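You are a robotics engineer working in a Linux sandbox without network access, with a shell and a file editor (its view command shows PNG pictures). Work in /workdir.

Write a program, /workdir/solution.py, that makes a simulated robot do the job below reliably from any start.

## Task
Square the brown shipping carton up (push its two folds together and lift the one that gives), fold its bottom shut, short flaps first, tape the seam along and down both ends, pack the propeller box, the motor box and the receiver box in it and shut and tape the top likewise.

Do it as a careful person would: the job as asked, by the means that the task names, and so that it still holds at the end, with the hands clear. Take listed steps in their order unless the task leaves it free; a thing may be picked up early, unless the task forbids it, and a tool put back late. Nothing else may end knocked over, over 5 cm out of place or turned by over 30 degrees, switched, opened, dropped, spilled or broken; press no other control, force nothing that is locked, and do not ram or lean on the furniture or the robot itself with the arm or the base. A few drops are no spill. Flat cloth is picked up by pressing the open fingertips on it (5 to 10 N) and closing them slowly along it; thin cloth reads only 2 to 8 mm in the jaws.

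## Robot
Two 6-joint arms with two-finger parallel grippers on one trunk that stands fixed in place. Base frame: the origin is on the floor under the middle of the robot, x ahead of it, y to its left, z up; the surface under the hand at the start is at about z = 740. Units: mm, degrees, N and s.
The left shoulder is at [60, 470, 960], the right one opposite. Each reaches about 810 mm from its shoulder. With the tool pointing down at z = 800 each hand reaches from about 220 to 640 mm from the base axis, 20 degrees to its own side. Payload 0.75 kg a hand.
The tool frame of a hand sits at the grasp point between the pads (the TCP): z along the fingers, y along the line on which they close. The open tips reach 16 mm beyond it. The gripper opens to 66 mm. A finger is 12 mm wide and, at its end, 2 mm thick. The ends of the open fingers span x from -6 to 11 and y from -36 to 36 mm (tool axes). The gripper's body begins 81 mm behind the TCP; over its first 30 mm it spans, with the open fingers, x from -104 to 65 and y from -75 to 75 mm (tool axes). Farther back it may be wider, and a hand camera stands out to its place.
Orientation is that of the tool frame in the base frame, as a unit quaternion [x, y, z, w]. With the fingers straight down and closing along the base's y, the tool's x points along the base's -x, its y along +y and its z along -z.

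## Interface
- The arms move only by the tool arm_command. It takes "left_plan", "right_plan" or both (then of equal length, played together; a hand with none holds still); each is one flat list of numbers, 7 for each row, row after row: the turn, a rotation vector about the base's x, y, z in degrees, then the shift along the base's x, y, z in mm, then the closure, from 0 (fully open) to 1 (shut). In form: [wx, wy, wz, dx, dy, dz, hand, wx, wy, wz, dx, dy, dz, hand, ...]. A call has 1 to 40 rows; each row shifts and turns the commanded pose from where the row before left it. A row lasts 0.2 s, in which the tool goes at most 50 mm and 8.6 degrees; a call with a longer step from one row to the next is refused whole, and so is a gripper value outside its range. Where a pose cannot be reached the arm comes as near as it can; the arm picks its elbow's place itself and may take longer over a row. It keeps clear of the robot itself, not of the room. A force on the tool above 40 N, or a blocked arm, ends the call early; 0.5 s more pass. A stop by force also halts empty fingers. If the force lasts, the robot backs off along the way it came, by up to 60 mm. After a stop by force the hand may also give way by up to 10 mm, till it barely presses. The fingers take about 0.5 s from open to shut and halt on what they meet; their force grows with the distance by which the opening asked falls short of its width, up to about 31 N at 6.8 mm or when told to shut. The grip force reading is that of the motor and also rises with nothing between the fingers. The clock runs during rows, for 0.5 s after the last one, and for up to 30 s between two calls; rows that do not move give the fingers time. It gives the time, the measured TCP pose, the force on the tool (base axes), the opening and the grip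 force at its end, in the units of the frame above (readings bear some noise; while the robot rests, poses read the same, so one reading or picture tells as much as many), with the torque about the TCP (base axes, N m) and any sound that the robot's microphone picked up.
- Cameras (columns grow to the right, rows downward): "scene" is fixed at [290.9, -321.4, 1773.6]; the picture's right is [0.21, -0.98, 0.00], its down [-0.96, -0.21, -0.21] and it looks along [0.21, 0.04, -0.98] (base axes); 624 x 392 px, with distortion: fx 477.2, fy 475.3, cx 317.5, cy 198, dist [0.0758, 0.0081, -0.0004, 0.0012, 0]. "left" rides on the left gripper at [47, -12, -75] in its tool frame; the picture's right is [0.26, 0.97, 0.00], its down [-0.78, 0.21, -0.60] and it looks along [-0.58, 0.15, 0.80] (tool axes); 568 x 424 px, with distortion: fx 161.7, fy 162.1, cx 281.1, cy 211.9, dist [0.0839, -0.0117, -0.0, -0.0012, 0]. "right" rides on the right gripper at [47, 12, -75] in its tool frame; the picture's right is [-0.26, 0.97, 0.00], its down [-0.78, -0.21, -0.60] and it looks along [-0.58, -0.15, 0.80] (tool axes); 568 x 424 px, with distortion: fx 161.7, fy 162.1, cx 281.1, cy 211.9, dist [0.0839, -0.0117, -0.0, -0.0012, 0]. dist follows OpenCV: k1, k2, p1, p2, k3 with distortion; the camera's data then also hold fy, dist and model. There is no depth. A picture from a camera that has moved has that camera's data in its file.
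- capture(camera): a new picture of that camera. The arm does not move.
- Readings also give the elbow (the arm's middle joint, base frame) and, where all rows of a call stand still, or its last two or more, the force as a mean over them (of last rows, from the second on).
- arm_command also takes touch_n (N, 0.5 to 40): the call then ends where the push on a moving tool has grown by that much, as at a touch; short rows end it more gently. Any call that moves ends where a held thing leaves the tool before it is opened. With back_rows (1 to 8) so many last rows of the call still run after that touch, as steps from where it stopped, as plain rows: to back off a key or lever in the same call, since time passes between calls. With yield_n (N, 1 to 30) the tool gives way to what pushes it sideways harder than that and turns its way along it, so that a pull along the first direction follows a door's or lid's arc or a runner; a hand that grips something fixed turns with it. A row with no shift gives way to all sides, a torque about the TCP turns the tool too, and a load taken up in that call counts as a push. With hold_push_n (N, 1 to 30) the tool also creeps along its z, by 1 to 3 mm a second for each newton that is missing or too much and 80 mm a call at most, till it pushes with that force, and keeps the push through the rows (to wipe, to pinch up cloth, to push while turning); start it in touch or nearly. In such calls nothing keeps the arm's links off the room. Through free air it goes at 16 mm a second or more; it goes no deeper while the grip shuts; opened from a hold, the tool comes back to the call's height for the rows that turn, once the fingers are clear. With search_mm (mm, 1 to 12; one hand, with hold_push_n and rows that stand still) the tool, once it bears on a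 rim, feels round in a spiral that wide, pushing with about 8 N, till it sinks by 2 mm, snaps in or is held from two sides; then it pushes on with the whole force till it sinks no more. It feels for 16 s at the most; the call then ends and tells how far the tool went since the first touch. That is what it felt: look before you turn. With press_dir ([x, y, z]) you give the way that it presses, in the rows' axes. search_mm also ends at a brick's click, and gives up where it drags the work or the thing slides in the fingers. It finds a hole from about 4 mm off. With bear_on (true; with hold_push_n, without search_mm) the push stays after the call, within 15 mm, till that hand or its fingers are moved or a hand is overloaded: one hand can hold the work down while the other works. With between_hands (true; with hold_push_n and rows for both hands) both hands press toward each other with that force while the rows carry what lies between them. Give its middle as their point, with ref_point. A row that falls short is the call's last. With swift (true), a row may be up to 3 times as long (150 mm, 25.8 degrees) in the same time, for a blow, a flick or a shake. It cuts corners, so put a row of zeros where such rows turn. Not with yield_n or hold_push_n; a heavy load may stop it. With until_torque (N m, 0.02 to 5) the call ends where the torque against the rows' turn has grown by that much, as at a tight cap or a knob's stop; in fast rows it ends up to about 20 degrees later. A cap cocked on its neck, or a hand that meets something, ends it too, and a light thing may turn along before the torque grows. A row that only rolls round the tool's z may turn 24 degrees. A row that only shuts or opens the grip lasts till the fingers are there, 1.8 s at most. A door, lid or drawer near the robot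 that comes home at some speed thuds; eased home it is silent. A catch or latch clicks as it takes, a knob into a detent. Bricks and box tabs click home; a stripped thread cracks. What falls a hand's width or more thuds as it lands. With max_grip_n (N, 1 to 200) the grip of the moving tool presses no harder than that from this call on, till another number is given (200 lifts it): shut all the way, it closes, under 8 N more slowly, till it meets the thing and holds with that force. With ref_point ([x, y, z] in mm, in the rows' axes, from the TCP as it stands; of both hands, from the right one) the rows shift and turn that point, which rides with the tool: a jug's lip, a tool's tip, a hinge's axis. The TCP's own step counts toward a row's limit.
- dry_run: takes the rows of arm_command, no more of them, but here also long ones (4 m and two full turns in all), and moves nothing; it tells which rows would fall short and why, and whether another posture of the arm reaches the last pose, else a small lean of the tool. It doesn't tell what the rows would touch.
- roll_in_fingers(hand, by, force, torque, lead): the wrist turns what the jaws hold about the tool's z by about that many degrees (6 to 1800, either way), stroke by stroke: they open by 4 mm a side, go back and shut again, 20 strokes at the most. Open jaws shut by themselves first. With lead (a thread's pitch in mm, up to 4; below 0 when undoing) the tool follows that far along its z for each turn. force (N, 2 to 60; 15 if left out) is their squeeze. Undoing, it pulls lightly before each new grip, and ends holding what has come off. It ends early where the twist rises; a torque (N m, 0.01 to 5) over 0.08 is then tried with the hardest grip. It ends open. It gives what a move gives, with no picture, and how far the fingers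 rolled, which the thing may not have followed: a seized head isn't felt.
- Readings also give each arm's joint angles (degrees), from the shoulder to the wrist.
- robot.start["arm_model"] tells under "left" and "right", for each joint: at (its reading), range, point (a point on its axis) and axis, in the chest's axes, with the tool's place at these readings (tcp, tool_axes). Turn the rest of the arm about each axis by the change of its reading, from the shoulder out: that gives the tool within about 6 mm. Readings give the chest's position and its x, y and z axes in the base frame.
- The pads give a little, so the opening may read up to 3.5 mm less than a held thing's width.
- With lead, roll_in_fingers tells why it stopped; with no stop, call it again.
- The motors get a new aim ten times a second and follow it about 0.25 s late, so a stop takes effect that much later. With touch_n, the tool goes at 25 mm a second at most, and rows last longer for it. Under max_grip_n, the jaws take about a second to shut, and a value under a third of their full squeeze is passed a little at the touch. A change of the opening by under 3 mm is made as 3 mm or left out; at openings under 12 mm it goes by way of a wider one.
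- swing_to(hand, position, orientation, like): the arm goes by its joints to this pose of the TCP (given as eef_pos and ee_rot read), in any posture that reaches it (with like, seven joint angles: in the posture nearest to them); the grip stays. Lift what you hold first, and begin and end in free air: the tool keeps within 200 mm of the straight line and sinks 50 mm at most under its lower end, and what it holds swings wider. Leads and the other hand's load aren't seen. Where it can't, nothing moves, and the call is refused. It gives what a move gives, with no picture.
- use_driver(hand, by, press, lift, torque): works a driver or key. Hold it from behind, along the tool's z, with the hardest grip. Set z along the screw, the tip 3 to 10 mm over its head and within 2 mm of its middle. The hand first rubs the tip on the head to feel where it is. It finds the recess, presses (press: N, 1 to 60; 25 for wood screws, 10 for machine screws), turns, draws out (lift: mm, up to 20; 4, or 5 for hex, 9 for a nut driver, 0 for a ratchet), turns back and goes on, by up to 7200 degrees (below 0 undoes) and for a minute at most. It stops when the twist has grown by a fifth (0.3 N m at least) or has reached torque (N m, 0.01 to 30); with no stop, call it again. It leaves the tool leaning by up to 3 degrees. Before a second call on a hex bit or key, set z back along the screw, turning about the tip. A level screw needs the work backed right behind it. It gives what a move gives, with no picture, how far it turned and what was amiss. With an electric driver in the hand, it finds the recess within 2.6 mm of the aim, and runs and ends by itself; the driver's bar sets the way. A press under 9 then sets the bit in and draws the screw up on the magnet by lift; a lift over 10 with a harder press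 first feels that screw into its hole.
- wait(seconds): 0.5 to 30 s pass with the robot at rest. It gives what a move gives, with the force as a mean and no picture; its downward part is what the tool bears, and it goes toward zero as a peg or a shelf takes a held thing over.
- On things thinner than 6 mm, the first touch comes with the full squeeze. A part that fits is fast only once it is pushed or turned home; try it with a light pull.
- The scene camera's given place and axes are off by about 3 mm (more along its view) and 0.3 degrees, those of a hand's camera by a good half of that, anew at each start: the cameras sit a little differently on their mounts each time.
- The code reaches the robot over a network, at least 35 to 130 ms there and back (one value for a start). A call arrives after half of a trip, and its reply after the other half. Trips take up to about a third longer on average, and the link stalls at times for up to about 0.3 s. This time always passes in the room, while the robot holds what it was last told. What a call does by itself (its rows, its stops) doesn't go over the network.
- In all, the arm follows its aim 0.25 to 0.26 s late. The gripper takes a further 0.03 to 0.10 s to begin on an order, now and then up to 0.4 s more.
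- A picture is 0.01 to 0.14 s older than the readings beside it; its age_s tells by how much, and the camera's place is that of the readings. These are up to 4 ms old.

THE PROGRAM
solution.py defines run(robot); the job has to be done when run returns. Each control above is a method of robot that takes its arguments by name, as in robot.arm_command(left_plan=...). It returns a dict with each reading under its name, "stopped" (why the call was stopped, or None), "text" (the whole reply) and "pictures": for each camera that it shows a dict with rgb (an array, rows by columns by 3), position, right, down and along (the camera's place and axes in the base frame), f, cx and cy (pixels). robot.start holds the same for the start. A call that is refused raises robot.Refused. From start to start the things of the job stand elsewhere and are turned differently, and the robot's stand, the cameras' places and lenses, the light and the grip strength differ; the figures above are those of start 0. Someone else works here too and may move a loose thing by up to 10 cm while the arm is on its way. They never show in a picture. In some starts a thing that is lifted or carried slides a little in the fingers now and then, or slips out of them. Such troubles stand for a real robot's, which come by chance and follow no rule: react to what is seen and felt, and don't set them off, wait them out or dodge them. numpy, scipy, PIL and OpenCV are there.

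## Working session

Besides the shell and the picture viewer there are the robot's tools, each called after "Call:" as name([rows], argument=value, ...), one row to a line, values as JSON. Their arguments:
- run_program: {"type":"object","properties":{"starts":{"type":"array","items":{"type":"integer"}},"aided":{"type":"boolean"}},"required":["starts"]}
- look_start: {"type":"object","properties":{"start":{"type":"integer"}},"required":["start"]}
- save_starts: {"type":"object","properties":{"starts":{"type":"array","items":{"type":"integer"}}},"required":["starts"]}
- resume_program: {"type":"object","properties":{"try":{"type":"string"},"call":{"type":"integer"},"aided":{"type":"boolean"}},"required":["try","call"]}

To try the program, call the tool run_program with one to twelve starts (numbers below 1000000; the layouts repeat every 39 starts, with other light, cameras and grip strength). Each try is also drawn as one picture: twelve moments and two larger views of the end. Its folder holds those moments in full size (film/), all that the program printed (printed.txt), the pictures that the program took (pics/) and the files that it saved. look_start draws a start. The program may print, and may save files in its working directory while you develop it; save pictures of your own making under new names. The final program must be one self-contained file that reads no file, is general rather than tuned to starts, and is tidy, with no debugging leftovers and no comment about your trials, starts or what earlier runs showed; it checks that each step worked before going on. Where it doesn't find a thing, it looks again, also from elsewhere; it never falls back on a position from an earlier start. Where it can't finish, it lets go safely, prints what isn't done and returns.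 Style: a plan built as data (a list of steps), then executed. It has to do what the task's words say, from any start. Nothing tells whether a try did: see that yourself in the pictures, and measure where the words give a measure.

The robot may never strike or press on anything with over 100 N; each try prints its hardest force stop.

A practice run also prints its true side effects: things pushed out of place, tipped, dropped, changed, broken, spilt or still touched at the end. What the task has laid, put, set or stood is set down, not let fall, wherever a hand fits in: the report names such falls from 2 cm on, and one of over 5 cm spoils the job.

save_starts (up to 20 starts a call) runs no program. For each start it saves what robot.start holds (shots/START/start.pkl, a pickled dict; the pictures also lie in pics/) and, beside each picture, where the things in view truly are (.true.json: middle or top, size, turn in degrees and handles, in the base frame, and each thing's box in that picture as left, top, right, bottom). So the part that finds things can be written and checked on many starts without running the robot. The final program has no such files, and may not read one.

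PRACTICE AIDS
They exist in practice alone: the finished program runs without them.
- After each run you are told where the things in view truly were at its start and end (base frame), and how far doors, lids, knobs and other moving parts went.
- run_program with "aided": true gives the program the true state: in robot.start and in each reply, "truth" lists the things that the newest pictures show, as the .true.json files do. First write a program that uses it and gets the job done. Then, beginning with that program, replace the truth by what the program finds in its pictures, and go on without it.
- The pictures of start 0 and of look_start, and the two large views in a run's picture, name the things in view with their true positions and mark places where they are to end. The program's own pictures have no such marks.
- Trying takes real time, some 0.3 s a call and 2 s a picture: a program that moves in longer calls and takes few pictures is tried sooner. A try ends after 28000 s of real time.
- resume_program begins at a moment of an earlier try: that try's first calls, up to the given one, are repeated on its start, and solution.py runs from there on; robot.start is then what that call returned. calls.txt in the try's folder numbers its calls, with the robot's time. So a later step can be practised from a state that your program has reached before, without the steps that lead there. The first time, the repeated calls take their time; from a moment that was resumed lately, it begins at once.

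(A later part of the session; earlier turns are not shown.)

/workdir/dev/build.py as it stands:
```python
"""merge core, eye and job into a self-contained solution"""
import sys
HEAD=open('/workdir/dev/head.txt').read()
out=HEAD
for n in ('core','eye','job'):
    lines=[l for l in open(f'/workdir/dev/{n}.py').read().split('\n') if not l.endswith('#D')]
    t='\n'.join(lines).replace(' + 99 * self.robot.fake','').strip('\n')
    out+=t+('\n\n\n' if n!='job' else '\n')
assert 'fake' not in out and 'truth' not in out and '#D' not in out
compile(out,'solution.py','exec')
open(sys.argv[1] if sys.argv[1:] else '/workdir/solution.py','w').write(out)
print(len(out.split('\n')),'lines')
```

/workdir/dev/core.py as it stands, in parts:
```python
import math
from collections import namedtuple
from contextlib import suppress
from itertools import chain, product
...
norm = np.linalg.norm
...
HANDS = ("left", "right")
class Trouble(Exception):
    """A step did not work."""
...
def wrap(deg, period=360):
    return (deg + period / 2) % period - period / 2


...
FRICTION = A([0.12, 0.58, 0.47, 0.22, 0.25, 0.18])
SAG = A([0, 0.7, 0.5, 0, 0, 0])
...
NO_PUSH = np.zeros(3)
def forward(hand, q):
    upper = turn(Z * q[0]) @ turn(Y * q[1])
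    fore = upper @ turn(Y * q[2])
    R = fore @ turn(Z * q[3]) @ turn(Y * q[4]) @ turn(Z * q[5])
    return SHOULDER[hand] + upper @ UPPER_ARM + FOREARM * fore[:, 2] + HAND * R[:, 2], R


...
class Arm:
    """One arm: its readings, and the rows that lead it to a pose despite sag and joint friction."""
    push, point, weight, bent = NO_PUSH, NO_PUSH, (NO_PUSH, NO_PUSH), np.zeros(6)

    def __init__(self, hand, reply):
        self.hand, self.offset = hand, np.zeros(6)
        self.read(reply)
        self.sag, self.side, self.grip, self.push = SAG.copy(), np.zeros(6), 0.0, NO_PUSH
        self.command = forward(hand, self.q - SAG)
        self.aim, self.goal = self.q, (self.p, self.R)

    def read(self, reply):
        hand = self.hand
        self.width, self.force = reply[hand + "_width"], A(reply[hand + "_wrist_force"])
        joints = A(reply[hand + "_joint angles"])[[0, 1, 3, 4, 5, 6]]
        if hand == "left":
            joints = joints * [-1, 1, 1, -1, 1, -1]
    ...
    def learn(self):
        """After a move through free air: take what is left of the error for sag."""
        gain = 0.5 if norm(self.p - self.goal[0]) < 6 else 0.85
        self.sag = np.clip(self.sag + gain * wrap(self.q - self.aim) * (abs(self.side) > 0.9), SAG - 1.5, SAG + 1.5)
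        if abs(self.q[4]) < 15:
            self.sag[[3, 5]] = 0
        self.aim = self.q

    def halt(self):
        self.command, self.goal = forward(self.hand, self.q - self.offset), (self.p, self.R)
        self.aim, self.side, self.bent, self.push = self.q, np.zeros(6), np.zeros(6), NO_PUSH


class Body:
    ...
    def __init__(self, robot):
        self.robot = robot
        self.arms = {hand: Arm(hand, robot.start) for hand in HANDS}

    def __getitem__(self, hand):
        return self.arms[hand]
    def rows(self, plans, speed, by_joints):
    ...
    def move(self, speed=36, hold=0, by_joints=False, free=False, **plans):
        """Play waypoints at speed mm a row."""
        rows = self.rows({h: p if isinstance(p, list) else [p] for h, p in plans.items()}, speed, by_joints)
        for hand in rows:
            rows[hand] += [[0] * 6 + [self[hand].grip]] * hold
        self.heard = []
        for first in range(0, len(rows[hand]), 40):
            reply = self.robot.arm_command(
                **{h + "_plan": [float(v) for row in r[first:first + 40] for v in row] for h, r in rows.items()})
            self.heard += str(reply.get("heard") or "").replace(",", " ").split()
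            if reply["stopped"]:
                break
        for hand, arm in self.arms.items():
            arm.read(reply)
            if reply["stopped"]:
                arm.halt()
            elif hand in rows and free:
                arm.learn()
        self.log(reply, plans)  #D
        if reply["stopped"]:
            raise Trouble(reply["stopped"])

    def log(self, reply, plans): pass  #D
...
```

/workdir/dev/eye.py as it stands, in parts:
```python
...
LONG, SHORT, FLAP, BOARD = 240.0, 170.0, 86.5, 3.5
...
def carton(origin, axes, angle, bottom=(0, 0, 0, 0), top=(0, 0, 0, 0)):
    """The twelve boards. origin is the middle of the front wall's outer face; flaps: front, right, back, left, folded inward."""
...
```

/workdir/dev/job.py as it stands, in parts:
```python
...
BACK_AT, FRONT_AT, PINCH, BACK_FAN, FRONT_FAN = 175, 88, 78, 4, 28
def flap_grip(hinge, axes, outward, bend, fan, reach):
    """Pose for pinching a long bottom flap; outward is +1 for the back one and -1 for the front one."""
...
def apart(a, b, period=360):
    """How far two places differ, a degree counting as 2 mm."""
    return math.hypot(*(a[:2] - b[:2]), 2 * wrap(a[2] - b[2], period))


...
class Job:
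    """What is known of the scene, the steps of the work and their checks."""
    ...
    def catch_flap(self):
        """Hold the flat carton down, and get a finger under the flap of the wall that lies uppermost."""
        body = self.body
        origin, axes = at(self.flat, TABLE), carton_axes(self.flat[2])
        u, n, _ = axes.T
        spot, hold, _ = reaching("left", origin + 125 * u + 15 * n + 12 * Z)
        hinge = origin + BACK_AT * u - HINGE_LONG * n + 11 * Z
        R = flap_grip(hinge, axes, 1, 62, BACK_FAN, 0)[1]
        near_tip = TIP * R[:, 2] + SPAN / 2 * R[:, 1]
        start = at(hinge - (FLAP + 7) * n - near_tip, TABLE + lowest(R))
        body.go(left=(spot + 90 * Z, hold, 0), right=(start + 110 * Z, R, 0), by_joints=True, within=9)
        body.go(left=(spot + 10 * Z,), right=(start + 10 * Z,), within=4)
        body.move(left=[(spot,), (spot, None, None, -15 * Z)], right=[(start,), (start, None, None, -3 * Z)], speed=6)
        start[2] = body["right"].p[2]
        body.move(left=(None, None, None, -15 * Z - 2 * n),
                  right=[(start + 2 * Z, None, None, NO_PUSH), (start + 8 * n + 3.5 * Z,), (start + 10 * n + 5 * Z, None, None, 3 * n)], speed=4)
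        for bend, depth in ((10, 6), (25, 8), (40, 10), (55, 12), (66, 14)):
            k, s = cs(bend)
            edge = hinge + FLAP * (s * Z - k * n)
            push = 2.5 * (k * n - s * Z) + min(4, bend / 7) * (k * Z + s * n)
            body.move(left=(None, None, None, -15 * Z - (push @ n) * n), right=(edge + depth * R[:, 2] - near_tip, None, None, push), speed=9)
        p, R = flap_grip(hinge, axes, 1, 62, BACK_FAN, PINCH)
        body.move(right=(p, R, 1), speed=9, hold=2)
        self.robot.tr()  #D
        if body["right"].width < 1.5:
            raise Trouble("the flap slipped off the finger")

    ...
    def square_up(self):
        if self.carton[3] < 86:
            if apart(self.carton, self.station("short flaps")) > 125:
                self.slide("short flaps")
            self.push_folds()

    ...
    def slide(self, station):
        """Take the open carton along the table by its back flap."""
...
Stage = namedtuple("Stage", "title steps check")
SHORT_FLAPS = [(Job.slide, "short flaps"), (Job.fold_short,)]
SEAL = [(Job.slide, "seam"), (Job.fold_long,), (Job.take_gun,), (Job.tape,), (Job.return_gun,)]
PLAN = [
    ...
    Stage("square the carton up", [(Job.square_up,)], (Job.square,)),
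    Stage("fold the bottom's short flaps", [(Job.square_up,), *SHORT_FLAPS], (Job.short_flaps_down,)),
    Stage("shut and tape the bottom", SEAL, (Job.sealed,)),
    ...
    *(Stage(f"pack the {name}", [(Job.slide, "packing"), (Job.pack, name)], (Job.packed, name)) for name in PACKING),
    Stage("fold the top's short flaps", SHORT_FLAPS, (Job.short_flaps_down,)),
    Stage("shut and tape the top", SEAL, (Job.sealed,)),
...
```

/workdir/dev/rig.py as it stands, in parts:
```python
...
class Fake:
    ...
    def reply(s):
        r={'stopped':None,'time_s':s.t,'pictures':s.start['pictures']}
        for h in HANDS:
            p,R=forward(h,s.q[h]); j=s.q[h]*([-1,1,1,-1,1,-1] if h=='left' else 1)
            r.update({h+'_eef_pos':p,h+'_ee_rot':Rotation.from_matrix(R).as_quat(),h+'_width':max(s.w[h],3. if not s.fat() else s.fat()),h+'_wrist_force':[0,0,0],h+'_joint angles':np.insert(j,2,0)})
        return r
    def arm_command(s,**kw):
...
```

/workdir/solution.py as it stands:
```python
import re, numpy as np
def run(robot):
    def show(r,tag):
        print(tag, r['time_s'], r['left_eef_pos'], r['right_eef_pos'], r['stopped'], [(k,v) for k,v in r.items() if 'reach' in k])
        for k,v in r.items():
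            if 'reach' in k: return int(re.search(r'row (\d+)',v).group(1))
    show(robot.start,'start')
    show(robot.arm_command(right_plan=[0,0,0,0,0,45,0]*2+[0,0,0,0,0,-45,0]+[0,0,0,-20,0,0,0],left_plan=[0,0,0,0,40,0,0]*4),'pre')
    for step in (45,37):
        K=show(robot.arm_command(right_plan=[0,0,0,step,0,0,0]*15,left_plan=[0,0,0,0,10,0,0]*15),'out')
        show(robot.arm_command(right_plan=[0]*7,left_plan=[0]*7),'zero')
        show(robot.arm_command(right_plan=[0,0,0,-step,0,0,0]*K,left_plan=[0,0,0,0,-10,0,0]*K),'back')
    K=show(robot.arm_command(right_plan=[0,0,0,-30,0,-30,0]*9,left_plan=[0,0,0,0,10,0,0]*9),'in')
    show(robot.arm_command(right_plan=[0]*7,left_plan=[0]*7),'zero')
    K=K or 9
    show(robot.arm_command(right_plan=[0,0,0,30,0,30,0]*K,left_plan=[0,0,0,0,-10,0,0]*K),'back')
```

```bash
cd /workdir; cp dev/job.py dev/job_085.py; cp dev/core.py dev/core_085.py; python3 - <<'E'
import re
def sub(f,a,b):
    t=open(f).read(); assert t.count(a)==1,(a,t.count(a)); open(f,'w').write(t.replace(a,b))
C='dev/core.py'; J='dev/job.py'
sub('dev/head.txt','import math\n','import math\nimport re\n')
sub(C,'''    push, point, weight, bent = NO_PUSH, NO_PUSH, (NO_PUSH, NO_PUSH), np.zeros(6)

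    def __init__(self, hand, reply):
        self.hand, self.offset = hand, np.zeros(6)
        self.read(reply)
        self.sag, self.side, self.grip, self.push = SAG.copy(), np.zeros(6), 0.0, NO_PUSH
''','''    astray = False  #D

    def __init__(self, hand, reply):
        self.hand, self.offset = hand, np.zeros(6)
        self.read(reply)
        self.sag, self.side, self.bent = SAG.copy(), np.zeros(6), np.zeros(6)
        self.grip, self.push, self.point, self.weight = 0.0, NO_PUSH, NO_PUSH, (NO_PUSH, NO_PUSH)
        self.astray = False  # whether a row has fallen short, so that the commanded pose is in doubt
''')
sub(C,'''        gain = 0.5 if norm(self.p - self.goal[0]) < 6 else 0.85
        self.sag = np.clip(self.sag + gain * wrap(self.q - self.aim) * (abs(self.side) > 0.9), SAG - 1.5, SAG + 1.5)
''','''        if self.astray:
            self.command = forward(self.hand, self.q + self.bent - self.offset - self.sag + FRICTION * self.side)
            self.aim, self.astray = self.q, False
        gain = 0.5 if norm(self.p - self.goal[0]) < 6 else 0.85
        self.sag = np.clip(self.sag + gain * wrap(self.q - self.aim) * (abs(self.side) > 0.9), SAG - 1.5, SAG + 1.5)
''')
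sub(C,'''        self.heard = []
        for first in range(0, len(rows[hand]), 40):
            reply = self.robot.arm_command(
                **{h + "_plan": [float(v) for row in r[first:first + 40] for v in row] for h, r in rows.items()})
            self.heard += str(reply.get("heard") or "").replace(",", " ").split()
            if reply["stopped"]:
                break
        for hand, arm in self.arms.items():
            arm.read(reply)
            if reply["stopped"]:
                arm.halt()
            elif hand in rows and free:
                arm.learn()
        self.log(reply, plans)  #D
        if reply["stopped"]:
            raise Trouble(reply["stopped"])
''','''        reply, lost = self.play(rows)
        for hand, arm in self.arms.items():
            arm.read(reply)
            if reply["stopped"] or (lost and hand in rows):
                arm.halt()
                arm.astray = not reply["stopped"]
            elif free and hand in rows:
                arm.learn()
        self.log(reply, plans)  #D
        if reply["stopped"] or lost:
            raise Trouble(reply["stopped"] or "the way is out of reach")

    def play(self, rows):
        """Send rows to the robot, and go on after one that falls a little short. Returns the last reply and whether the way is lost."""
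        done, missed, self.heard = 0, 0, []
        while True:
            reply = self.robot.arm_command(
                **{hand + "_plan": [float(v) for row in part[done:done + 40] for v in row] for hand, part in rows.items()})
            self.heard += str(reply.get("heard") or "").replace(",", " ").split()
            short = re.findall(r"(left|right) hand out of reach\\D*(\\d+).*?short by ([\\d.]+) mm and ([\\d.]+)", reply["text"])
            for hand, _, mm, degrees in short:
                print('    SHORT', hand, _, mm, degrees, [v for k, v in reply.items() if 'reach' in k])  #D
                self[hand].astray, missed = True, missed + float(mm) + 3 * float(degrees) + 1
            done += int(short[0][1]) if short else 40
            if reply["stopped"] or missed > 45 or done >= max(map(len, rows.values())):
                return reply, missed > 45
''')
sub(C,'''        self.arms = {hand: Arm(hand, robot.start) for hand in HANDS}
''','''        self.arms = {hand: Arm(hand, robot.start) for hand in HANDS}
        self.heard = []
''')
sub(J,'''        R = flap_grip(hinge, axes, 1, 62, BACK_FAN, 0)[1]
''','''        R = flap_grip(hinge, axes, 1, np.interp(self.flat[0], (404, 425), (69, 62)), BACK_FAN, 0)[1]  # steeper near the robot's stand
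''')
sub(J,'''        if self.carton[3] < 86:
            if apart(self.carton, self.station("short flaps")) > 125:
                self.slide("short flaps")
''','''        """A carton that is even a little askew would shear when its short flaps are pushed in."""
        station = self.station("short flaps")
        if self.carton[3] < 89 and max(self.carton[[5, 7]]) < 30:
            if apart(self.carton, station) > 125 or abs(self.carton[2] - station[2]) > 20:
                self.slide("short flaps")
''')
sub(J,'''SHORT_FLAPS = [(Job.slide, "short flaps"), (Job.fold_short,)]
''','')
sub(J,'[(Job.square_up,), *SHORT_FLAPS]','[(Job.slide, "short flaps"), (Job.square_up,), (Job.fold_short,)]')
sub(J,'''short flaps", SHORT_FLAPS,''','''short flaps", [(Job.slide, "short flaps"), (Job.fold_short,)],''')
sub('dev/rig.py',"r={'stopped':None,","r={'stopped':None,'text':'',")
E
head -5 dev/core.py; grep -n "import" dev/core.py dev/eye.py | head; cat /tmp/all.sh; cat /tmp/f.py
```

```text
import math
from collections import namedtuple
from contextlib import suppress
from itertools import chain, product

dev/core.py:1:import math
dev/core.py:2:from collections import namedtuple
dev/core.py:3:from contextlib import suppress
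dev/core.py:4:from itertools import chain, product
dev/core.py:6:import cv2
dev/core.py:7:import numpy as np
dev/core.py:8:from scipy.optimize import least_squares
dev/core.py:9:from scipy.spatial.transform import Rotation
dev/eye.py:1:from core import *  #D
echo ${S:-$(seq 0 38)} | tr " " "\n" | xargs -P2 -I{} sh -c "python3 /tmp/f.py {} $1 > /tmp/f{}.txt 2>&1"
for s in ${S:-$(seq 0 38)}; do awk -v s=$s '/^==/{st=$2} / hh /{ if($2<hh||!n){hh=$2;hs=st}; if($4<pl||!n){pl=$4;ps=st}; if($8<th||!n){th=$8;ts=st}; n++} /^[a-z].*: |Error/{e=$0; es=st} /^\[/{t=$2} END{print s, "hh",hh,hs,"plat",pl,ps,"leaf",th,ts,t,es,e}' /tmp/f$s.txt; done | cut -c1-170
"""offline run on a layout with perfect sight: f.py start [last stage]"""
import sys; sys.path.insert(0,'/workdir/dev')
from rig import *; from job import *
import lay, job, eye
n=int(sys.argv[1]); T=lay.load(n); F=Fake(n); V=View(F.start['pictures']['scene'])
pl=lambda k:A([*T[k]['centre'][:2],T[k]['yaw']],float)
def blank_(s):
    if s.flat is None: s.flat=pl('c') if 'c' in T else find_blank(V)
    s.withdraw(*HANDS); return s.flat
Job.see_blank=blank_
Job.see_box=lambda s,name,*v:s.boxes.setdefault(name,pl(name))
def sg(s,*v):
    if s.gun is None: s.gun=pl('red tape gun') if 'red tape gun' in T else A([460,-560,10.])
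    s.gun_home=s.gun; return s.gun
Job.see_gun=sg
def fc(v,g,*a):
    g=g.copy()
    if g[3]==88: g[3]=91
    return Fit(g,1,0,0)
job.find_carton=fc; job.taped=lambda *a:1; job.inside_shares=lambda *a:(1,1); job.TRIES=1
Eyes.calibrate=lambda *a:None
job.match_gun=lambda v,p,x,*a:(x,1); job.match=lambda sh,g,*a,**k:Fit(g,1,0,0)
job.table_edges=lambda v:eye.table_edges(V)
if job.find_leaflet(V) is not None: F.clear=skin(leaflet(job.find_leaflet(V))[:,:]*1,16)[:0]; F.leaf=leaflet(job.find_leaflet(V))
F.clear=None
_fl=job.find_leaflet
def fl(v):
    j=Count.job
    if j.nudged: F.leaf=leaflet(j.leaflet); return j.leaflet
    return _fl(V)
job.find_leaflet=fl
play(F,0,int(sys.argv[2]) if sys.argv[2:] else 99)Traceback (most recent call last):
  File "<stdin>", line 5, in <module>
  File "<stdin>", line 3, in sub
AssertionError: ('import math\n', 0)
```

```bash
cd /workdir; cat > /tmp/ed.py <<'E'
def sub(f,a,b):
    t=open(f).read(); assert t.count(a)==1,(a,t.count(a)); open(f,'w').write(t.replace(a,b))
C='/workdir/dev/core.py'; J='/workdir/dev/job.py'; EY='/workdir/dev/eye.py'
E
python3 - <<'E'
import sys; sys.path.insert(0,'/tmp')
from ed import *
sub(C,'import math\n','import math\nimport re\n')
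sub(C,'''    push, point, weight, bent = NO_PUSH, NO_PUSH, (NO_PUSH, NO_PUSH), np.zeros(6)

    def __init__(self, hand, reply):
        self.hand, self.offset = hand, np.zeros(6)
        self.read(reply)
        self.sag, self.side, self.grip, self.push = SAG.copy(), np.zeros(6), 0.0, NO_PUSH
''','''    astray, point, weight, bent = False, NO_PUSH, (NO_PUSH, NO_PUSH), np.zeros(6)  #D

    def __init__(self, hand, reply):
        self.hand, self.offset = hand, np.zeros(6)
        self.read(reply)
        self.sag, self.side, self.bent = SAG.copy(), np.zeros(6), np.zeros(6)
        self.grip, self.push, self.point, self.weight = 0.0, NO_PUSH, NO_PUSH, (NO_PUSH, NO_PUSH)
        self.astray = False  # whether a row has fallen short, so that the commanded pose is in doubt
''')
sub(C,'''        gain = 0.5 if norm(self.p - self.goal[0]) < 6 else 0.85
        self.sag = np.clip(self.sag + gain * wrap(self.q - self.aim) * (abs(self.side) > 0.9), SAG - 1.5, SAG + 1.5)
''','''        if self.astray:
            self.command = forward(self.hand, self.q + self.bent - self.offset - self.sag + FRICTION * self.side)
            self.aim, self.astray = self.q, False
        gain = 0.5 if norm(self.p - self.goal[0]) < 6 else 0.85
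        self.sag = np.clip(self.sag + gain * wrap(self.q - self.aim) * (abs(self.side) > 0.9), SAG - 1.5, SAG + 1.5)
''')
sub(C,'''        self.heard = []
        for first in range(0, len(rows[hand]), 40):
            reply = self.robot.arm_command(
                **{h + "_plan": [float(v) for row in r[first:first + 40] for v in row] for h, r in rows.items()})
            self.heard += str(reply.get("heard") or "").replace(",", " ").split()
            if reply["stopped"]:
                break
        for hand, arm in self.arms.items():
            arm.read(reply)
            if reply["stopped"]:
                arm.halt()
            elif hand in rows and free:
                arm.learn()
        self.log(reply, plans)  #D
        if reply["stopped"]:
            raise Trouble(reply["stopped"])
''','''        reply, lost = self.play(rows)
        for hand, arm in self.arms.items():
            arm.read(reply)
            if reply["stopped"] or (lost and hand in rows):
                arm.halt()
                arm.astray = not reply["stopped"]
            elif free and hand in rows:
                arm.learn()
        self.log(reply, plans)  #D
        if reply["stopped"] or lost:
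            raise Trouble(reply["stopped"] or "the way is out of reach")

    def play(self, rows):
        """Send rows, going on after one that falls a little short. Returns the last reply and whether the way is lost."""
        done, missed, self.heard = 0, 0, []
        while True:
            reply = self.robot.arm_command(
                **{hand + "_plan": [float(v) for row in part[done:done + 40] for v in row] for hand, part in rows.items()})
            self.heard += str(reply.get("heard") or "").replace(",", " ").split()
            short = re.findall(r"(left|right) hand out of reach\\D*(\\d+).*?short by ([\\d.]+) mm and ([\\d.]+)", reply["text"])
            for hand, _, mm, degrees in short:
                print('    SHORT', hand, _, mm, degrees, [v for k, v in reply.items() if 'reach' in k])  #D
                self[hand].astray, missed = True, missed + float(mm) + 3 * float(degrees) + 1
            done += int(short[0][1]) if short else 40
            if reply["stopped"] or missed > 45 or done >= max(map(len, rows.values())):
                return reply, missed > 45
''')
sub(C,'''        self.arms = {hand: Arm(hand, robot.start) for hand in HANDS}
''','''        self.arms = {hand: Arm(hand, robot.start) for hand in HANDS}
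        self.heard = []
''')
sub(J,'''        R = flap_grip(hinge, axes, 1, 62, BACK_FAN, 0)[1]
''','''        R = flap_grip(hinge, axes, 1, np.interp(self.flat[0], (404, 425), (69, 62)), BACK_FAN, 0)[1]  # steeper near the robot's stand
''')
sub(J,'''        if self.carton[3] < 86:
            if apart(self.carton, self.station("short flaps")) > 125:
                self.slide("short flaps")
''','''        """A carton that is even a little askew would shear when its short flaps are pushed in."""
        station = self.station("short flaps")
        if self.carton[3] < 89 and max(self.carton[[5, 7]]) < 30:
            if apart(self.carton, station) > 125 or abs(self.carton[2] - station[2]) > 20:
                self.slide("short flaps")
''')
sub(J,'''SHORT_FLAPS = [(Job.slide, "short flaps"), (Job.fold_short,)]
''','')
sub(J,'[(Job.square_up,), *SHORT_FLAPS]','[(Job.slide, "short flaps"), (Job.square_up,), (Job.fold_short,)]')
sub(J,'''short flaps", SHORT_FLAPS,''','''short flaps", [(Job.slide, "short flaps"), (Job.fold_short,)],''')
sub('/workdir/dev/rig.py',"r={'stopped':None,","r={'stopped':None,'text':'',")
E
S="22 5" sh /tmp/all.sh; grep -h "out of reac" runs/081*/log.txt | cut -c1-250 | head; cat dev/eye.py
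```

```text
22 hh 11 catch_flap plat 10 catch_flap leaf -32 make_room 770s]  
5 hh 12 catch_flap plat 14 tape leaf -18 make_room 762s]  
pack the receiver box: the receiver box is out of reach
pack the receiver box: the receiver box is out of reach
pack the receiver box: the receiver box is out of reach
pack the receiver box: the receiver box is out of reach
pack the receiver box: the receiver box is out of reach
pack the receiver box: the receiver box is out of reach
pack the receiver box: the receiver box is out of reach
pack the receiver box: the receiver box is out of reach
pack the receiver box: the receiver box is out of reach
from core import *  #D

LONG, SHORT, FLAP, BOARD = 240.0, 170.0, 86.5, 3.5
HINGE_LONG, HINGE_SHORT, TAPE = 50.5, 47.0, 48

# ---------------------------------------------------------------- pictures


class View:
    """A picture with its camera. axes: columns right, down, along."""

    def __init__(self, picture):
        self.rgb = A(picture["rgb"], np.float32)
        self.place = A(picture["position"], float)
        self.axes = Rotation.from_matrix(np.column_stack([picture[k] for k in ("right", "down", "along")])).as_matrix()
        self.lens = A([[picture["f"], 0, picture["cx"]], [0, picture["fy"], picture["cy"]], [0, 0, 1]])
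        self.dist = A(picture["dist"], float)
        cast = np.log(cv2.blur(self.rgb, (3, 3)) + 8)
        cast -= cast.mean(2, keepdims=True)
        plain = cast[(self.rgb.min(2) > 70) & (self.rgb.max(2) < 245) & (np.ptp(cast, axis=2) < 0.3)]
        if len(plain) > 500:
            self.rgb /= np.exp(np.median(plain, 0))

    def pixels(self, points, error=np.zeros(6)):
        """Where points show, the camera being off by error (shift, then turn)."""
        local = (points - self.place - error[:3]) @ turn(error[3:]) @ self.axes
        x, y = local[:, :2].T / np.maximum(local[:, 2], 1e-3)
        k1, k2, p1, p2, _ = self.dist
        r2 = np.minimum(x * x + y * y, 5.0)
        k = 1 + k1 * r2 + k2 * r2 * r2
        bent = np.column_stack([x * k + 2 * p1 * x * y + p2 * (r2 + 2 * x * x), y * k + p1 * (r2 + 2 * y * y) + 2 * p2 * x * y])
        return bent * self.lens[[0, 1], [0, 1]] + self.lens[:2, 2]

    def within(self, pixels, margin=0):
        return ((pixels >= margin) & (pixels <= A(self.rgb.shape[1::-1]) - 1 - margin)).all(-1)

    def sample(self, pixels, image=None):
        flat = pixels.reshape(len(pixels), -1, 2).astype(np.float32)
        values = cv2.remap(self.rgb if image is None else image, flat, None, cv2.INTER_LINEAR, borderMode=cv2.BORDER_REPLICATE)
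        return values.reshape(*pixels.shape[:-1], -1)

    def shift(self, error):
        self.place, self.axes = self.place + error[:3], turn(error[3:]) @ self.axes

    def colours(self, grid):
        """What the picture shows at a grid of points; black where they lie outside it."""
        pixels = self.pixels(grid.reshape(-1, 3)).reshape(*grid.shape[:2], 2)
        return self.sample(pixels) * self.within(pixels)[..., None]

    def plan(self, z, hiding=None):
        """The picture as a map of the plane at this height, on the points of MAP; black where solids hide it."""
        grid = np.dstack([MAP, np.full(MAP.shape[:2], z)])
        plan = self.colours(grid)
        if hiding is not None:
            plan[entry(hiding, self.place, grid.reshape(-1, 3) - self.place).reshape(MAP.shape[:2]) < 1] = 0
        return plan


CELL = 4
MAP = np.dstack(np.meshgrid(np.arange(80, 840, CELL), np.arange(-860, 560, CELL), indexing="ij")).astype(float)


def rectangle(place, length, width):
    """The cells of the map that lie within a rectangle."""
    return (abs((MAP - place[:2]) @ turn(Z * place[2])[:2, :2]) < [length / 2, width / 2]).all(2)


def best_rectangle(score, length, width, yaws):
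    """Middle, yaw and worth of the rectangle that holds the most of a map's score and has the least round it."""
    reach = int(math.hypot(length, width) / 2 / CELL) + 4
    grid = CELL * np.dstack(np.mgrid[-reach:reach + 1, -reach:reach + 1])
    best = None, None, -1
    for yaw in yaws:
        beyond = (abs(grid @ turn(Z * yaw)[:2, :2]) - [length / 2, width / 2]).max(2)
        inside, border = beyond < 0, (beyond > 2) & (beyond < 14)
        worth = cv2.filter2D(score.astype(np.float32), -1, inside / inside.sum() - 0.5 * border / border.sum(),
                             borderType=cv2.BORDER_CONSTANT)
        if worth.max() > best[2]:
            best = MAP.reshape(-1, 2)[worth.argmax()], yaw, worth.max()
    return best


def warmth(rgb):
    return (rgb[..., 0] - rgb[..., 2]) / (rgb[..., 0] + rgb[..., 2] + 40)


def brown(rgb):
    """1 for card, 0 for what is grey."""
    return np.clip(warmth(rgb) / 0.2, 0, 1.2)


def dark(rgb):
    return np.clip((120 - rgb.mean(-1)) / 60, 0, 1)


# A solid is an array of four rows: a corner and the three edges that leave it.

def entry(solids, origin, rays):
    """How far along each ray the first solid is met, in ray lengths."""
    inverses = np.linalg.inv(solids[:, 1:])
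    start = np.einsum("si,sij->sj", origin - solids[:, 0], inverses)
    with np.errstate(divide="ignore", invalid="ignore"):
        pace = 1 / np.einsum("ri,sij->rsj", rays, inverses)
        low, high = -start * pace, (1 - start) * pace
    near, far = np.minimum(low, high).max(2), np.maximum(low, high).min(2)
    return np.where((near < far) & (far > 0), near, np.inf).min(1)


def rim(solids, spacing):
    """Samples along the long edges of solids: which solid, the weights of its rows, and the edge's row."""
    samples = []
    for s, solid in enumerate(solids):
        for row in (1, 2, 3):
            count = round(norm(solid[row]) / spacing)
            for corner in ((0, 0), (0, 1), (1, 0), (1, 1)):
                samples += [(s, row, 1, *np.insert(A(corner, float), row - 1, (i + 0.5) / count)) for i in range(count)]
    samples = A(samples)
    return samples[:, 0].astype(int), samples[:, 2:], samples[:, 1].astype(int)


def block(*spans):
    """The solid between the given ends on x, y and z."""
    low, high = A(spans, float).T
    return np.vstack([low, np.diag(high - low)])


FURNITURE = A([block((-500, 172), (-900, 900), (0, 835)), block((-500, 1500), (-1500, 1500), (0, TABLE))])


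def placed(solids, p, R):
    return solids @ R.T + p * A([[1], [0], [0], [0]])


def skin(solids, spacing=16):
    index, weights, _ = rim(solids, spacing)
    return np.einsum("ni,nij->nj", weights, solids[index])


def distance(points, solids):
    lengths = norm(solids[:, 1:], axis=2)
    local = np.einsum("psj,sij->psi", points[:, None] - solids[:, 0], solids[:, 1:] / lengths[..., None])
    return norm(np.maximum(np.maximum(-local, local - lengths), 0), axis=2).min()


def seek(view, error, points, along, outward, colour, window, darkest=0.3):
    """Look across an edge, at each of its points, for where the colour ends: which were found, their pixels and normals."""
    pixels = view.pixels(points, error)
    tangent = view.pixels(points + along, error) - pixels
    tangent /= norm(tangent, axis=1, keepdims=True)
    normal = tangent[:, ::-1] * [1, -1]
    normal *= np.sign(((view.pixels(points + outward, error) - pixels) * normal).sum(1, keepdims=True))
    offsets = np.arange(-window - 3, window + 3.5, 0.5)
    across = pixels[:, None] + offsets[:, None] * normal[:, None]
    rgb = view.sample(across[:, :, None] + A([-3, -1, 1, 3])[:, None] * tangent[:, None, None]).mean(2)
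    fit = colour(rgb)
    drop = (fit[:, 1:-11] + fit[:, 3:-9] - fit[:, 9:-3] - fit[:, 11:-1]) / 2
    best = (drop * (1 - 0.4 * (offsets[6:-6] / window) ** 2)).argmax(1)
    n = np.arange(len(points))
    near = rgb[n[:, None], best[:, None] + np.arange(13)]
    inner, outer = near[:, 1], near[:, 11]
    step = inner - outer
    share = ((near[:, 2:11] - outer[:, None]) * step[:, None]).sum(2) / ((step ** 2).sum(1)[:, None] + 1)
    offset = offsets[best + 6] + (np.clip(share, 0, 1).sum(1) - 4.5) / 2
    good = (drop[n, best] > 0.4) & (outer.mean(1) >= darkest * inner.mean(1))
    return good, (pixels + offset[:, None] * normal)[good], normal[good]


def outline(view, error, solids, samples, colour, window, hiding=None):
    """Find the solids' outline in a picture: the samples found, their pixels and normals, and how many were sought."""
    index, weights, row = samples
    points = np.einsum("ni,nij->nj", weights, solids[index])
    along = solids[index, row] / norm(solids[index, row], axis=1, keepdims=True)
    origin = view.place + error[:3]
    rays = points - origin
    side = np.cross(rays, along)
    side *= 0.6 / np.maximum(norm(side, axis=1, keepdims=True), 1e-6)
    plus, minus = (np.isfinite(entry(solids, origin, rays + sign * side)) for sign in (1, -1))
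    side[plus] *= -1
    pixels = view.pixels(points, error)
    ahead = rays @ view.axes[:, 2] > 0.4 * norm(rays, axis=1)
    keep = (plus != minus) & ahead & view.within(pixels, 4)
    keep &= ~np.isfinite(entry(solids, origin, rays + side * norm(rays, axis=1, keepdims=True) * 5 / view.lens[0, 0]))
    if hiding is not None:
        keep &= entry(hiding, origin, rays) > 1
    keep = np.flatnonzero(keep)
    if not len(keep):
        return keep, np.zeros((0, 2)), np.zeros((0, 2)), 0
    good, seen, normal = seek(view, error, points[keep], along[keep], side[keep], colour, window)
    return keep[good], seen, normal, len(keep)


Fit = namedtuple("Fit", "values share errors edges")


def match(shape, guess, spread, views, colour=brown, windows=(14, 10, 6, 4, 3, 2), spacing=9, hiding=None):
    """Fit shape(values) to its outline in views, each given as (view, how far its camera may be off in mm and degrees).

    Returns the values, the cameras' errors and the share of the outline that fits."""
    count = len(guess)
    prior = np.r_[guess, np.zeros(6 * len(views))]
    sigma = np.r_[spread, np.repeat([doubt for _, *doubt in views], 3)] + 1e-6
    state, samples = prior.copy(), rim(shape(prior[:count]), spacing)
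    for window in windows:
        errors, solids = state[count:].reshape(-1, 6), shape(state[:count])
        found = [outline(view, error, solids, samples, colour, window, hiding) for (view, *_), error in zip(views, errors)]

        def misses(x):
            solids = shape(x[:count])
            return np.concatenate([
                ((view.pixels(np.einsum("ni,nij->nj", samples[1][k], solids[samples[0][k]]), error) - seen) * normal).sum(1)
                for (view, *_), error, (k, seen, normal, _) in zip(views, x[count:].reshape(-1, 6), found)])

        miss = misses(state)
        loose = np.flatnonzero(sigma > 1e-3)
        slopes = np.column_stack([(misses(state + 0.05 * np.eye(len(state))[i]) - miss) / 0.05 for i in loose])
        step = np.zeros(len(loose))
        for scale in np.geomspace(window, max(window / 6, 0.6), 6):
            weight = 1 / (1 + ((miss + slopes @ step) / scale) ** 2) ** 2 / (2 * max(scale, 1)) ** 2
            normal_matrix = (slopes.T * weight) @ slopes + np.diag(sigma[loose] ** -2)
            step = -np.linalg.solve(normal_matrix, slopes.T @ (weight * miss) + ((state - prior) / sigma ** 2)[loose])
        state[loose] += step
    miss = miss + slopes @ step
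    edges = [(np.einsum("ni,nij->nj", samples[1][k], solids[samples[0][k]]), seen, normal) for k, seen, normal, _ in found]
    return Fit(state[:count], (abs(miss) < 0.6 * window).sum() / max(40, sum(f[3] for f in found)), state[count:].reshape(-1, 6), edges)


# ---------------------------------------------------------------- the carton

def carton_axes(yaw, rise=0):
    """Columns: along the front wall, bottom to top, front to back. rise lifts the bottom end."""
    u = heading(yaw)
    return turn(-rise * u) @ np.column_stack([u, np.cross(Z, u), Z])


def carton(origin, axes, angle, bottom=(0, 0, 0, 0), top=(0, 0, 0, 0)):
    """The twelve boards. origin is the middle of the front wall's outer face; flaps: front, right, back, left, folded inward."""
    k, s = cs(angle)
    corners = A([[-120, 0, 0], [120, 0, 0], [120 + SHORT * k, 0, SHORT * s], [-120 + SHORT * k, 0, SHORT * s]]) + BOARD * Z
    boards = []
    for i, (start, end) in enumerate(zip(corners, np.roll(corners, -1, 0))):
        along, half = unit(end - start), (HINGE_LONG, HINGE_SHORT)[i % 2]
        inward = np.cross(along, Y)
        boards.append([start - half * Y, end - start, 2 * half * Y, -BOARD * inward])
        for sign, fold in ((-1, bottom[i]), (1, top[i])):
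            k, s = cs(fold)
            boards.append([start + 3 * along + sign * half * Y, end - start - 6 * along,
                           FLAP * (sign * k * Y + s * inward), BOARD * (sign * s * Y - k * inward)])
    boards = A(boards) @ axes.T
    boards[:, 0] += origin
    return boards


def blank(values):
    x, y, yaw = values
    return carton(A([x, y, TABLE]), carton_axes(yaw), 2)


def standing(values, shut_below=False):
    """The carton on end: its middle, yaw and wall angle, then the folds of the four flaps that point up."""
    x, y, yaw, angle, *flaps = values
    axes = carton_axes(yaw, 90)
    k, s = cs(angle)
    middle = A([x, y, TABLE + HINGE_LONG + (0 if shut_below else FLAP)])
    origin = middle - axes @ [SHORT / 2 * k, 0, SHORT / 2 * s + BOARD / 2]
    return carton(origin, axes, angle, flaps, [90 * shut_below] * 4)


def silhouette(view, solids):
    corners = solids[:, None, 0] + A(list(product((0, 1), repeat=3))) @ solids[:, 1:]
    mask = np.zeros(view.rgb.shape[:2], np.uint8)
    for points in view.pixels(corners.reshape(-1, 3)).reshape(-1, 8, 2).clip(-2000, 2000):
        cv2.fillConvexPoly(mask, cv2.convexHull(points.round().astype(np.int32)), 1)
    return mask > 0


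def find_carton(view, guess, spread, shut_below):
    """Fit the standing carton to a picture; if it is not where it was guessed, breed better guesses by its silhouette."""
    def shape(values):
        return standing(values, shut_below)

    def fit(start):
        return match(shape, start, spread, [(view, 0, 0)], windows=(20, 14, 10, 6, 4, 3, 2))

    first = fit(guess)
    if first.share > 0.62:
        return first
    tone, rng, brood = warmth(view.rgb), np.random.default_rng(0), guess[None]
    card = np.where((tone > 0.1) & (tone < 0.55), 1.0, -1.0 * (view.rgb.mean(2) > 60))
    for scale in np.geomspace(1, 0.06, 18):
        steps = scale * rng.normal(size=(100, 8)) * [60, 60, 25, 0 if shut_below else 20, 35, 35, 35, 35]
        brood = np.vstack([brood, brood[rng.integers(len(brood), size=100)] + steps * (rng.random((100, 8)) < 0.6)])
        brood[:, 3:] = brood[:, 3:].clip([25, -45, -10, -45, -10], [120, 90, 95, 90, 95])
        brood = A(sorted(brood, key=lambda v: abs(v - guess)[2:].sum() - card[silhouette(view, shape(v))].sum())[:8])
    return max(first, fit(brood[0]), key=lambda result: result.share)


def taped(view, start, along, across, length):
    """The share of a line on the carton that has the two edges of a tape on either side of it."""
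    s, t = np.mgrid[0:length:2, -46:47][..., None]
    rgb = np.log(cv2.blur(view.colours(start + s * along + t * across), (3, 3)) + 10)
    step = rgb[:, 9:] - rgb[:, :-9]
    return ((step[:, :-TAPE] * step[:, TAPE:]).sum(2) < -0.005).mean(0).max()


# ---------------------------------------------------------------- the cameras

# Edges of the open fingers as the right hand's camera sees them (tool axes): from, to, outward.
FINGER_EDGES = A([
    [[9.1, -36.8, 12.7], [13.8, -47.2, -10.7], X], [[-2.8, -33.4, 8.8], [-7.8, -33.3, -14.8], -X],
    [[9.9, 37.1, 9.9], [14.0, 46.8, -11.4], X], [[-2.0, 32.5, 5.2], [-4.6, 32.5, -23.1], -X],
    [[5.1, -33.2, 15.7], [2.2, -33.2, 15.7], Z], [[6.4, 32.5, 15.7], [2.8, 32.5, 15.7], Z]])


def gaps(view, error, points, seen, normal):
    return ((view.pixels(points, error) - seen) * normal).sum(1)


def mount_error(hand, shots):
    """How far a hand's camera sits from its given place (tool axes), by where the fingers show."""
    start, end, outward = np.tile(FINGER_EDGES * [1, -1 if hand == "left" else 1, 1], (7, 1, 1)).swapaxes(0, 1)
    points = start + np.repeat(np.linspace(0, 1, 7), len(FINGER_EDGES))[:, None] * (end - start)
    shift = np.zeros(3)
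    for window in (10, 5, 3):
        found = []
        for view, q in shots:
            p, R = forward(hand, q)
            good, *edge = seek(view, np.r_[R @ shift, 0, 0, 0], p + points @ R.T, (end - start) @ R.T / 20, outward @ R.T, dark, window)
            found.append((view, R, p + points[good] @ R.T, *edge))
        shift = least_squares(
            lambda x: np.concatenate([gaps(view, np.r_[R @ x, 0, 0, 0], *edge) for view, R, *edge in found] + [x / 2]),
            shift, loss="soft_l1", f_scale=0.5).x
    return shift


def joint_errors(scene, shots, flat):
    """The errors of both arms' joint readings and of the scene camera that make all views of the flat carton agree."""
    middle = A([*flat[:2], TABLE])
    found = [(None, scene, None, match(blank, flat, [0, 0, 0], [(scene, 1, 0.1)], windows=(3, 2)).edges[0])]
    for hand in HANDS:
        for view, q in shots[hand]:
            fit = match(blank, flat, [0, 0, 0], [(view, 15, 4)], windows=(30, 22, 14, 8, 5, 3, 2))
            if fit.share > 0.4:
                found.append((hand, view, q, fit.edges[0]))
    if min(sum(entry[0] == hand for entry in found) for hand in HANDS) < 3:
        raise Trouble("the hands' cameras do not make out the flat carton")
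    spread = A([1.2, 0.6, 0.6, 2.5, 2.5, 2.5] * 2 + [3, 3, 4, 0.3, 0.3, 0.3] + [20, 20, 2])

    def misses(x):
        parts = [x / spread]
        for hand, view, q, (points, *edge) in found:
            error = x[12:18]
            if hand:
                (p0, R0), (p, R) = forward(hand, q), forward(hand, q + x[6 * HANDS.index(hand):][:6])
                error = np.r_[p + R @ R0.T @ (view.place - p0) - view.place, rotvec(R @ R0.T)]
            moved = middle + (points - middle) @ turn(Z * x[20]).T + [x[18], x[19], 0]
            miss = gaps(view, error, moved, *edge)
            parts.append(np.arcsinh(2 * miss) / (8 if hand else 4))
        return np.concatenate(parts)

    result = least_squares(misses, np.zeros(len(spread)), max_nfev=40)
    print('   bundle', result.x, np.median(abs(np.sinh(result.fun[21:] * 8) / 2)), len(found))  #D
    return {"left": result.x[:6], "right": result.x[6:12], "scene": result.x[12:18]}


class Eyes:
    def __init__(self, robot, body):
        self.robot, self.body, self.scene_error, self.mounts = robot, body, np.zeros(6), {}
        for hand in HANDS:
            view, arm = View(robot.start["pictures"][hand]), body[hand]
            self.mounts[hand] = arm.R.T @ (view.place - arm.p), arm.R.T @ view.axes

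    def look(self, camera="scene"):
        view = View(self.robot.capture(camera=camera)["pictures"][camera])
        if camera == "scene":
            view.shift(self.scene_error)
        else:
            arm, (place, axes) = self.body[camera], self.mounts[camera]
            view.place, view.axes = arm.p + arm.R @ place, arm.R @ axes
        return view

    def calibrate(self, scene, shots, flat):
        for hand in HANDS:
            shift = mount_error(hand, shots[hand])
            self.mounts[hand] = self.mounts[hand][0] + shift, self.mounts[hand][1]
            for view, q in shots[hand]:
                view.place = view.place + forward(hand, q)[1] @ shift
        errors = joint_errors(scene, shots, flat)
        self.scene_error = self.scene_error + errors["scene"]
        for hand in HANDS:
            self.body[hand].correct(errors[hand])


def table_grey(plan, middle, radius):
    """How bright the bare table is round a place on a map."""
    cells = plan[(norm(MAP - middle, axis=2) < radius) & (np.ptp(plan, axis=2) < 20) & (plan.min(2) > 60)]
    return np.percentile(cells, 60) if len(cells) else 255


def find_blank(view):
    """x, y and yaw of the flat carton's front wall, or None."""
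    plan = view.plan(TABLE + 10)
    tone, hidden = warmth(plan), plan.mean(2) < 0.7 * table_grey(plan, (450, 0), 300)
    card = (tone > 0.1) & (tone < 0.42)
    middle, yaw, worth = best_rectangle(np.maximum(card, 0.4 * hidden), LONG + SHORT, 274, range(-138, -41, 3))
    fit = match(blank, [*(middle - SHORT / 2 * heading(yaw)[:2]), yaw], [15, 15, 4], [(view, 0, 0)], windows=(10, 6, 4, 3, 2),
                hiding=FURNITURE[:1])
    return fit.values if worth > 0.5 and fit.share > 0.35 else None


def table_edges(view):
    """The x of the table's near edge and the y of its left one, as far as a picture shows them."""
    light = view.plan(TABLE).mean(2)
    light = np.ma.masked_array(np.log(light + 10), light == 0)
    xs, ys = MAP[:, 0, 0], MAP[0, :, 1]

    def steps(rises):
        return (np.ma.median(rises, 1).filled(0) > 0.07) & (rises.count(1) > 35)

    near = steps((light[2:] - light[:-2])[:, (ys > -600) & (ys < 300)])
    left = steps((light[:, :-2] - light[:, 2:])[(xs > 300) & (xs < 740)].T)
    return xs[1:-1][near & (xs[1:-1] < 340)].max(initial=190), ys[1:-1][left & (ys[1:-1] > 270)].min(initial=400)


def find_leaflet(view):
    """The middle and the yaw of the leaflet's foot, or None."""
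    plan = view.plan(TABLE)
    neutral, light = np.ptp(plan, axis=2) < 0.17 * plan.mean(2), plan[..., 0]
    ahead = np.max([np.roll(light, cells, 0) for cells in (2, 3, 4)], 0)
    step = neutral & np.roll(neutral, 3, 0) & (light > 1.07 * ahead) & (ahead > 0.7 * table_grey(plan, (450, 0), 300))
    middle, yaw, worth = best_rectangle(step & (MAP[..., 0] > 450), 420, 9, range(-115, -64, 2))
    return A([middle[0] - 2.5 * CELL, middle[1], yaw]) if worth > 0.12 else None


def leaflet(foot):
    return placed(A([[[-215, 0, 0], [430, 0, 0], [0, 193, 265], [0, 53, -38.6]]]), at(foot, TABLE), turn(Z * foot[2]))


# ---------------------------------------------------------------- the boxes

Kind = namedtuple("Kind", "size hue faintest")
BOXES = {"propeller box": Kind((140, 45, 35), (10, -1, -9), 0.34), "motor box": Kind((90, 48, 40), (-3, -1, 4), 0.08),
         "receiver box": Kind((100, 55, 30), (-4, 5, -1), 0.08)}


def tint(rgb, hue):
    """How strongly colours show a hue."""
    grey, hue = rgb.mean(-1, keepdims=True), unit(hue)
    chroma = (rgb - grey) / (grey + 25)
    return chroma @ hue - norm(np.cross(chroma, hue), axis=-1)


def parcel(size):
    """A box in its own axes, from the middle of its underside."""
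    return A([block(*((-0.5, 0.5), (-0.5, 0.5), (0, 1)) * A(size)[:, None])])


def lying(size, place):
    return placed(parcel(size), at(place, TABLE), turn(Z * place[2]))


def paint(kind, grey):
    """What counts as a box's surface: its hue, or print and glare that are brighter than the table's grey."""
    return lambda rgb: np.clip(np.maximum(tint(rgb, kind.hue) / 0.2, (rgb.min(-1) / grey - 1.12) / 0.2), 0, 1)


def find_box(kind, view, last, hiding):
    """x, y and yaw of a box, or None. It is sought round where it was last, then all over the table."""
    length, width, height = kind.size
    plan = view.plan(TABLE + height, hiding)
    colour = paint(kind, table_grey(plan, (450, 100) if last is None else last[:2], 220))
    strong = np.clip((tint(plan, kind.hue) - kind.faintest) / 0.1, 0, 1).astype(np.float32)
    score = (cv2.morphologyEx(strong, cv2.MORPH_CLOSE, np.ones((5, 5))) + colour(plan)) / 2 + 0.2 * (plan.max(2) == 0)
    regions = [MAP[..., 1] > -350] if last is None else [norm(MAP - last[:2], axis=2) < length / 2 + 130, MAP[..., 1] > -350]

    def fitted(guess):
        scale = view.lens[0, 0] / norm(view.place - at(guess, TABLE + height))
        fit = match(lambda place: lying(kind.size, place), guess, [15, 15, 10], [(view, 0, 0)],
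                    paint(kind, table_grey(plan, guess[:2], 130)), [max(2, round(scale * mm)) for mm in (24, 18, 12, 8, 5, 4)], spacing=5)
        top = rectangle(fit.values, length - 6, width - 6) & (plan.max(2) > 0)
        if top.sum() * CELL ** 2 < 0.35 * length * width or strong[top].mean() < 0.06:
            return 0, guess
        print('      cand', fit.values, round(fit.share, 2), strong[top].mean().round(2), score[top].mean().round(2))  #D
        return fit.share * min(1, score[top].mean() / 0.5), fit.values

    found = [(0, None)] if last is None else [fitted(last)]
    for region in regions:
        for _ in range(2):
            middle, yaw, worth = best_rectangle(score * region, length, width, range(0, 180, 8))
            if worth > 0.2:
                found.append(fitted(A([*middle, yaw])))
            share, place = max(found, key=lambda result: result[0])
            if share > 0.8:
                return place
            region = region & ~rectangle([*middle, yaw], length + 40, width + 40)
    return place if share > 0.5 else None


def inside_shares(view, kind, place, spot):
    """How much of a box's top shows in the carton by its colour, and how much of the spot meant for it is not bare card."""
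    length, width, height = kind.size
    plan, inside = view.plan(TABLE + spot[2] + height), rectangle(place, LONG, SHORT)
    under = rectangle(A([*(at(place, 0) + turn(Z * place[2]) @ spot)[:2], place[2]]), width - 12, length - 12)
    light = np.log(plan + 8) - np.median(np.log(plan + 8)[inside], 0)
    unlike = (plan.max(2) > 70) & ((np.ptp(light, axis=2) > 0.15) | (light.mean(2) > 0.35))
    coloured = unlike & (tint(plan, kind.hue) > kind.faintest + 0.08)
    print('    inside', round((coloured & inside).sum() * CELL ** 2 / (length * width), 2), round(unlike[under].mean(), 2))  #D
    return (coloured & inside).sum() * CELL ** 2 / (length * width), unlike[under].mean()


# ---------------------------------------------------------------- the tape gun

ROLL, ROLLER = A([37.5, 7.5, 0]), A([141.5, -50.5, 0])
RIM, HUB, FACE, GUN_HEIGHT = 55.0, 37.0, 24.0, TABLE + 29


def orange(rgb):
    r, g, b = np.moveaxis(rgb, -1, 0)
    return np.clip(np.minimum(g - b, 1.5 * (r - g)) / (r + 20) / 0.22, 0, 1)


def red(rgb):
    r, g, b = np.moveaxis(rgb, -1, 0)
    return np.clip((r - g - abs(g - b)) / (r + 20) / 0.35, 0, 1)


def gun_edges(eye):
    """Edges of the tape gun seen from a place, in its own axes: (points, along, outward, colour) for each kind."""
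    radial = A([heading(a) for a in range(0, 360, 6)])
    round_, toward = np.cross(Z, radial), (eye - ROLL) * [1, 1, 0]
    far = radial @ toward < RIM
    edges = [(ROLL + FACE * Z + HUB * radial, round_, -radial, orange),
             ((ROLL + FACE * Z + RIM * radial)[far], round_[far], radial[far], orange)]
    for side in (1, -1):
        if norm(toward) > RIM + 10:
            out = heading(bearing(toward) + side * math.degrees(math.acos(RIM / norm(toward))))
            edges.append((ROLL + RIM * out + np.outer(np.arange(-18, 20, 4), Z), Z, out, orange))
        corner = A([0, -17.3 + side * 10, 15.5]) if side * (eye[1] + 17) < 12 else A([0, -17 + side * 11.5, -14])
        edges.append((corner + np.outer(np.r_[-48:-28:3, -145:-50:12], X), X, side * Y, red))
    edges.append((A([-25.5, -17, 16]) + np.outer([-6, -3, 0, 3, 6], Y), Y, X, red))
    return edges


def match_gun(view, pose, values, spread, windows):
    """Fit pose(values), the gun's place and axes, to a picture. Returns the values and how well its edges fit."""
    for window in windows:
        p, R = pose(values)
        found = []
        for points, along, outward, colour in gun_edges(R.T @ (view.place - p)):
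            world = p + points @ R.T
            keep = view.within(view.pixels(world), 3) & ((world - view.place) @ view.axes[:, 2] > 20)
            along, outward = (np.broadcast_to(v, points.shape)[keep] @ R.T / 2 for v in (along, outward))
            good, *edge = seek(view, np.zeros(6), world[keep], along, outward, colour, window, 0) if keep.any() else (keep[:0], *np.zeros((2, 0, 2)))
            found.append((points[keep][good], *edge))
        points, seen, normal = map(np.concatenate, zip(*found))

        def misses(x):
            p, R = pose(x)
            return gaps(view, np.zeros(6), p + points @ R.T, seen, normal)

        scale = max(window / 4, 0.7)
        values = least_squares(lambda x: np.r_[np.arcsinh(misses(x) / scale), x / spread], values, max_nfev=12).x
    return values, (abs(misses(values)) < 2.5).sum() / 140


def find_gun(view):
    """x, y and yaw of the tape gun as it lies on the table, and how well it fits."""
    plan = view.plan(GUN_HEIGHT + FACE)
    hub, _, worth = best_rectangle(cv2.erode(red(plan), np.ones((3, 3))), 50, 50, [0])
    handle = red(view.plan(GUN_HEIGHT + 10)).astype(np.float32)

    def cover(yaw):
        points = hub + ((np.outer(np.arange(-145, -30, 8), X) - 17 * Y - ROLL) @ turn(Z * yaw).T)[:, :2]
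        return view.sample((points - MAP[0, 0])[:, ::-1] / CELL, handle).mean()

    yaws = np.arange(-90, 91, 2)
    covers = A([cover(yaw) for yaw in yaws])
    yaw = np.median(yaws[covers >= 0.9 * covers.max()])
    guess = A([*(hub - (turn(Z * yaw) @ ROLL)[:2]), yaw])
    if worth < 0.3 or covers.max() < 0.3:
        return guess, 0
    change, share = match_gun(view, lambda x: (at(guess + x, GUN_HEIGHT), turn(Z * (guess + x)[2])), np.zeros(3), A([10, 10, 6]), (10, 6, 3, 2))
    return guess + change, share
```

```bash
cd /workdir; python3 dev/build.py; python3 -m pyflakes solution.py 2>&1 | head
```

```text
1916 lines
python3.13: No module named pyflakes
```

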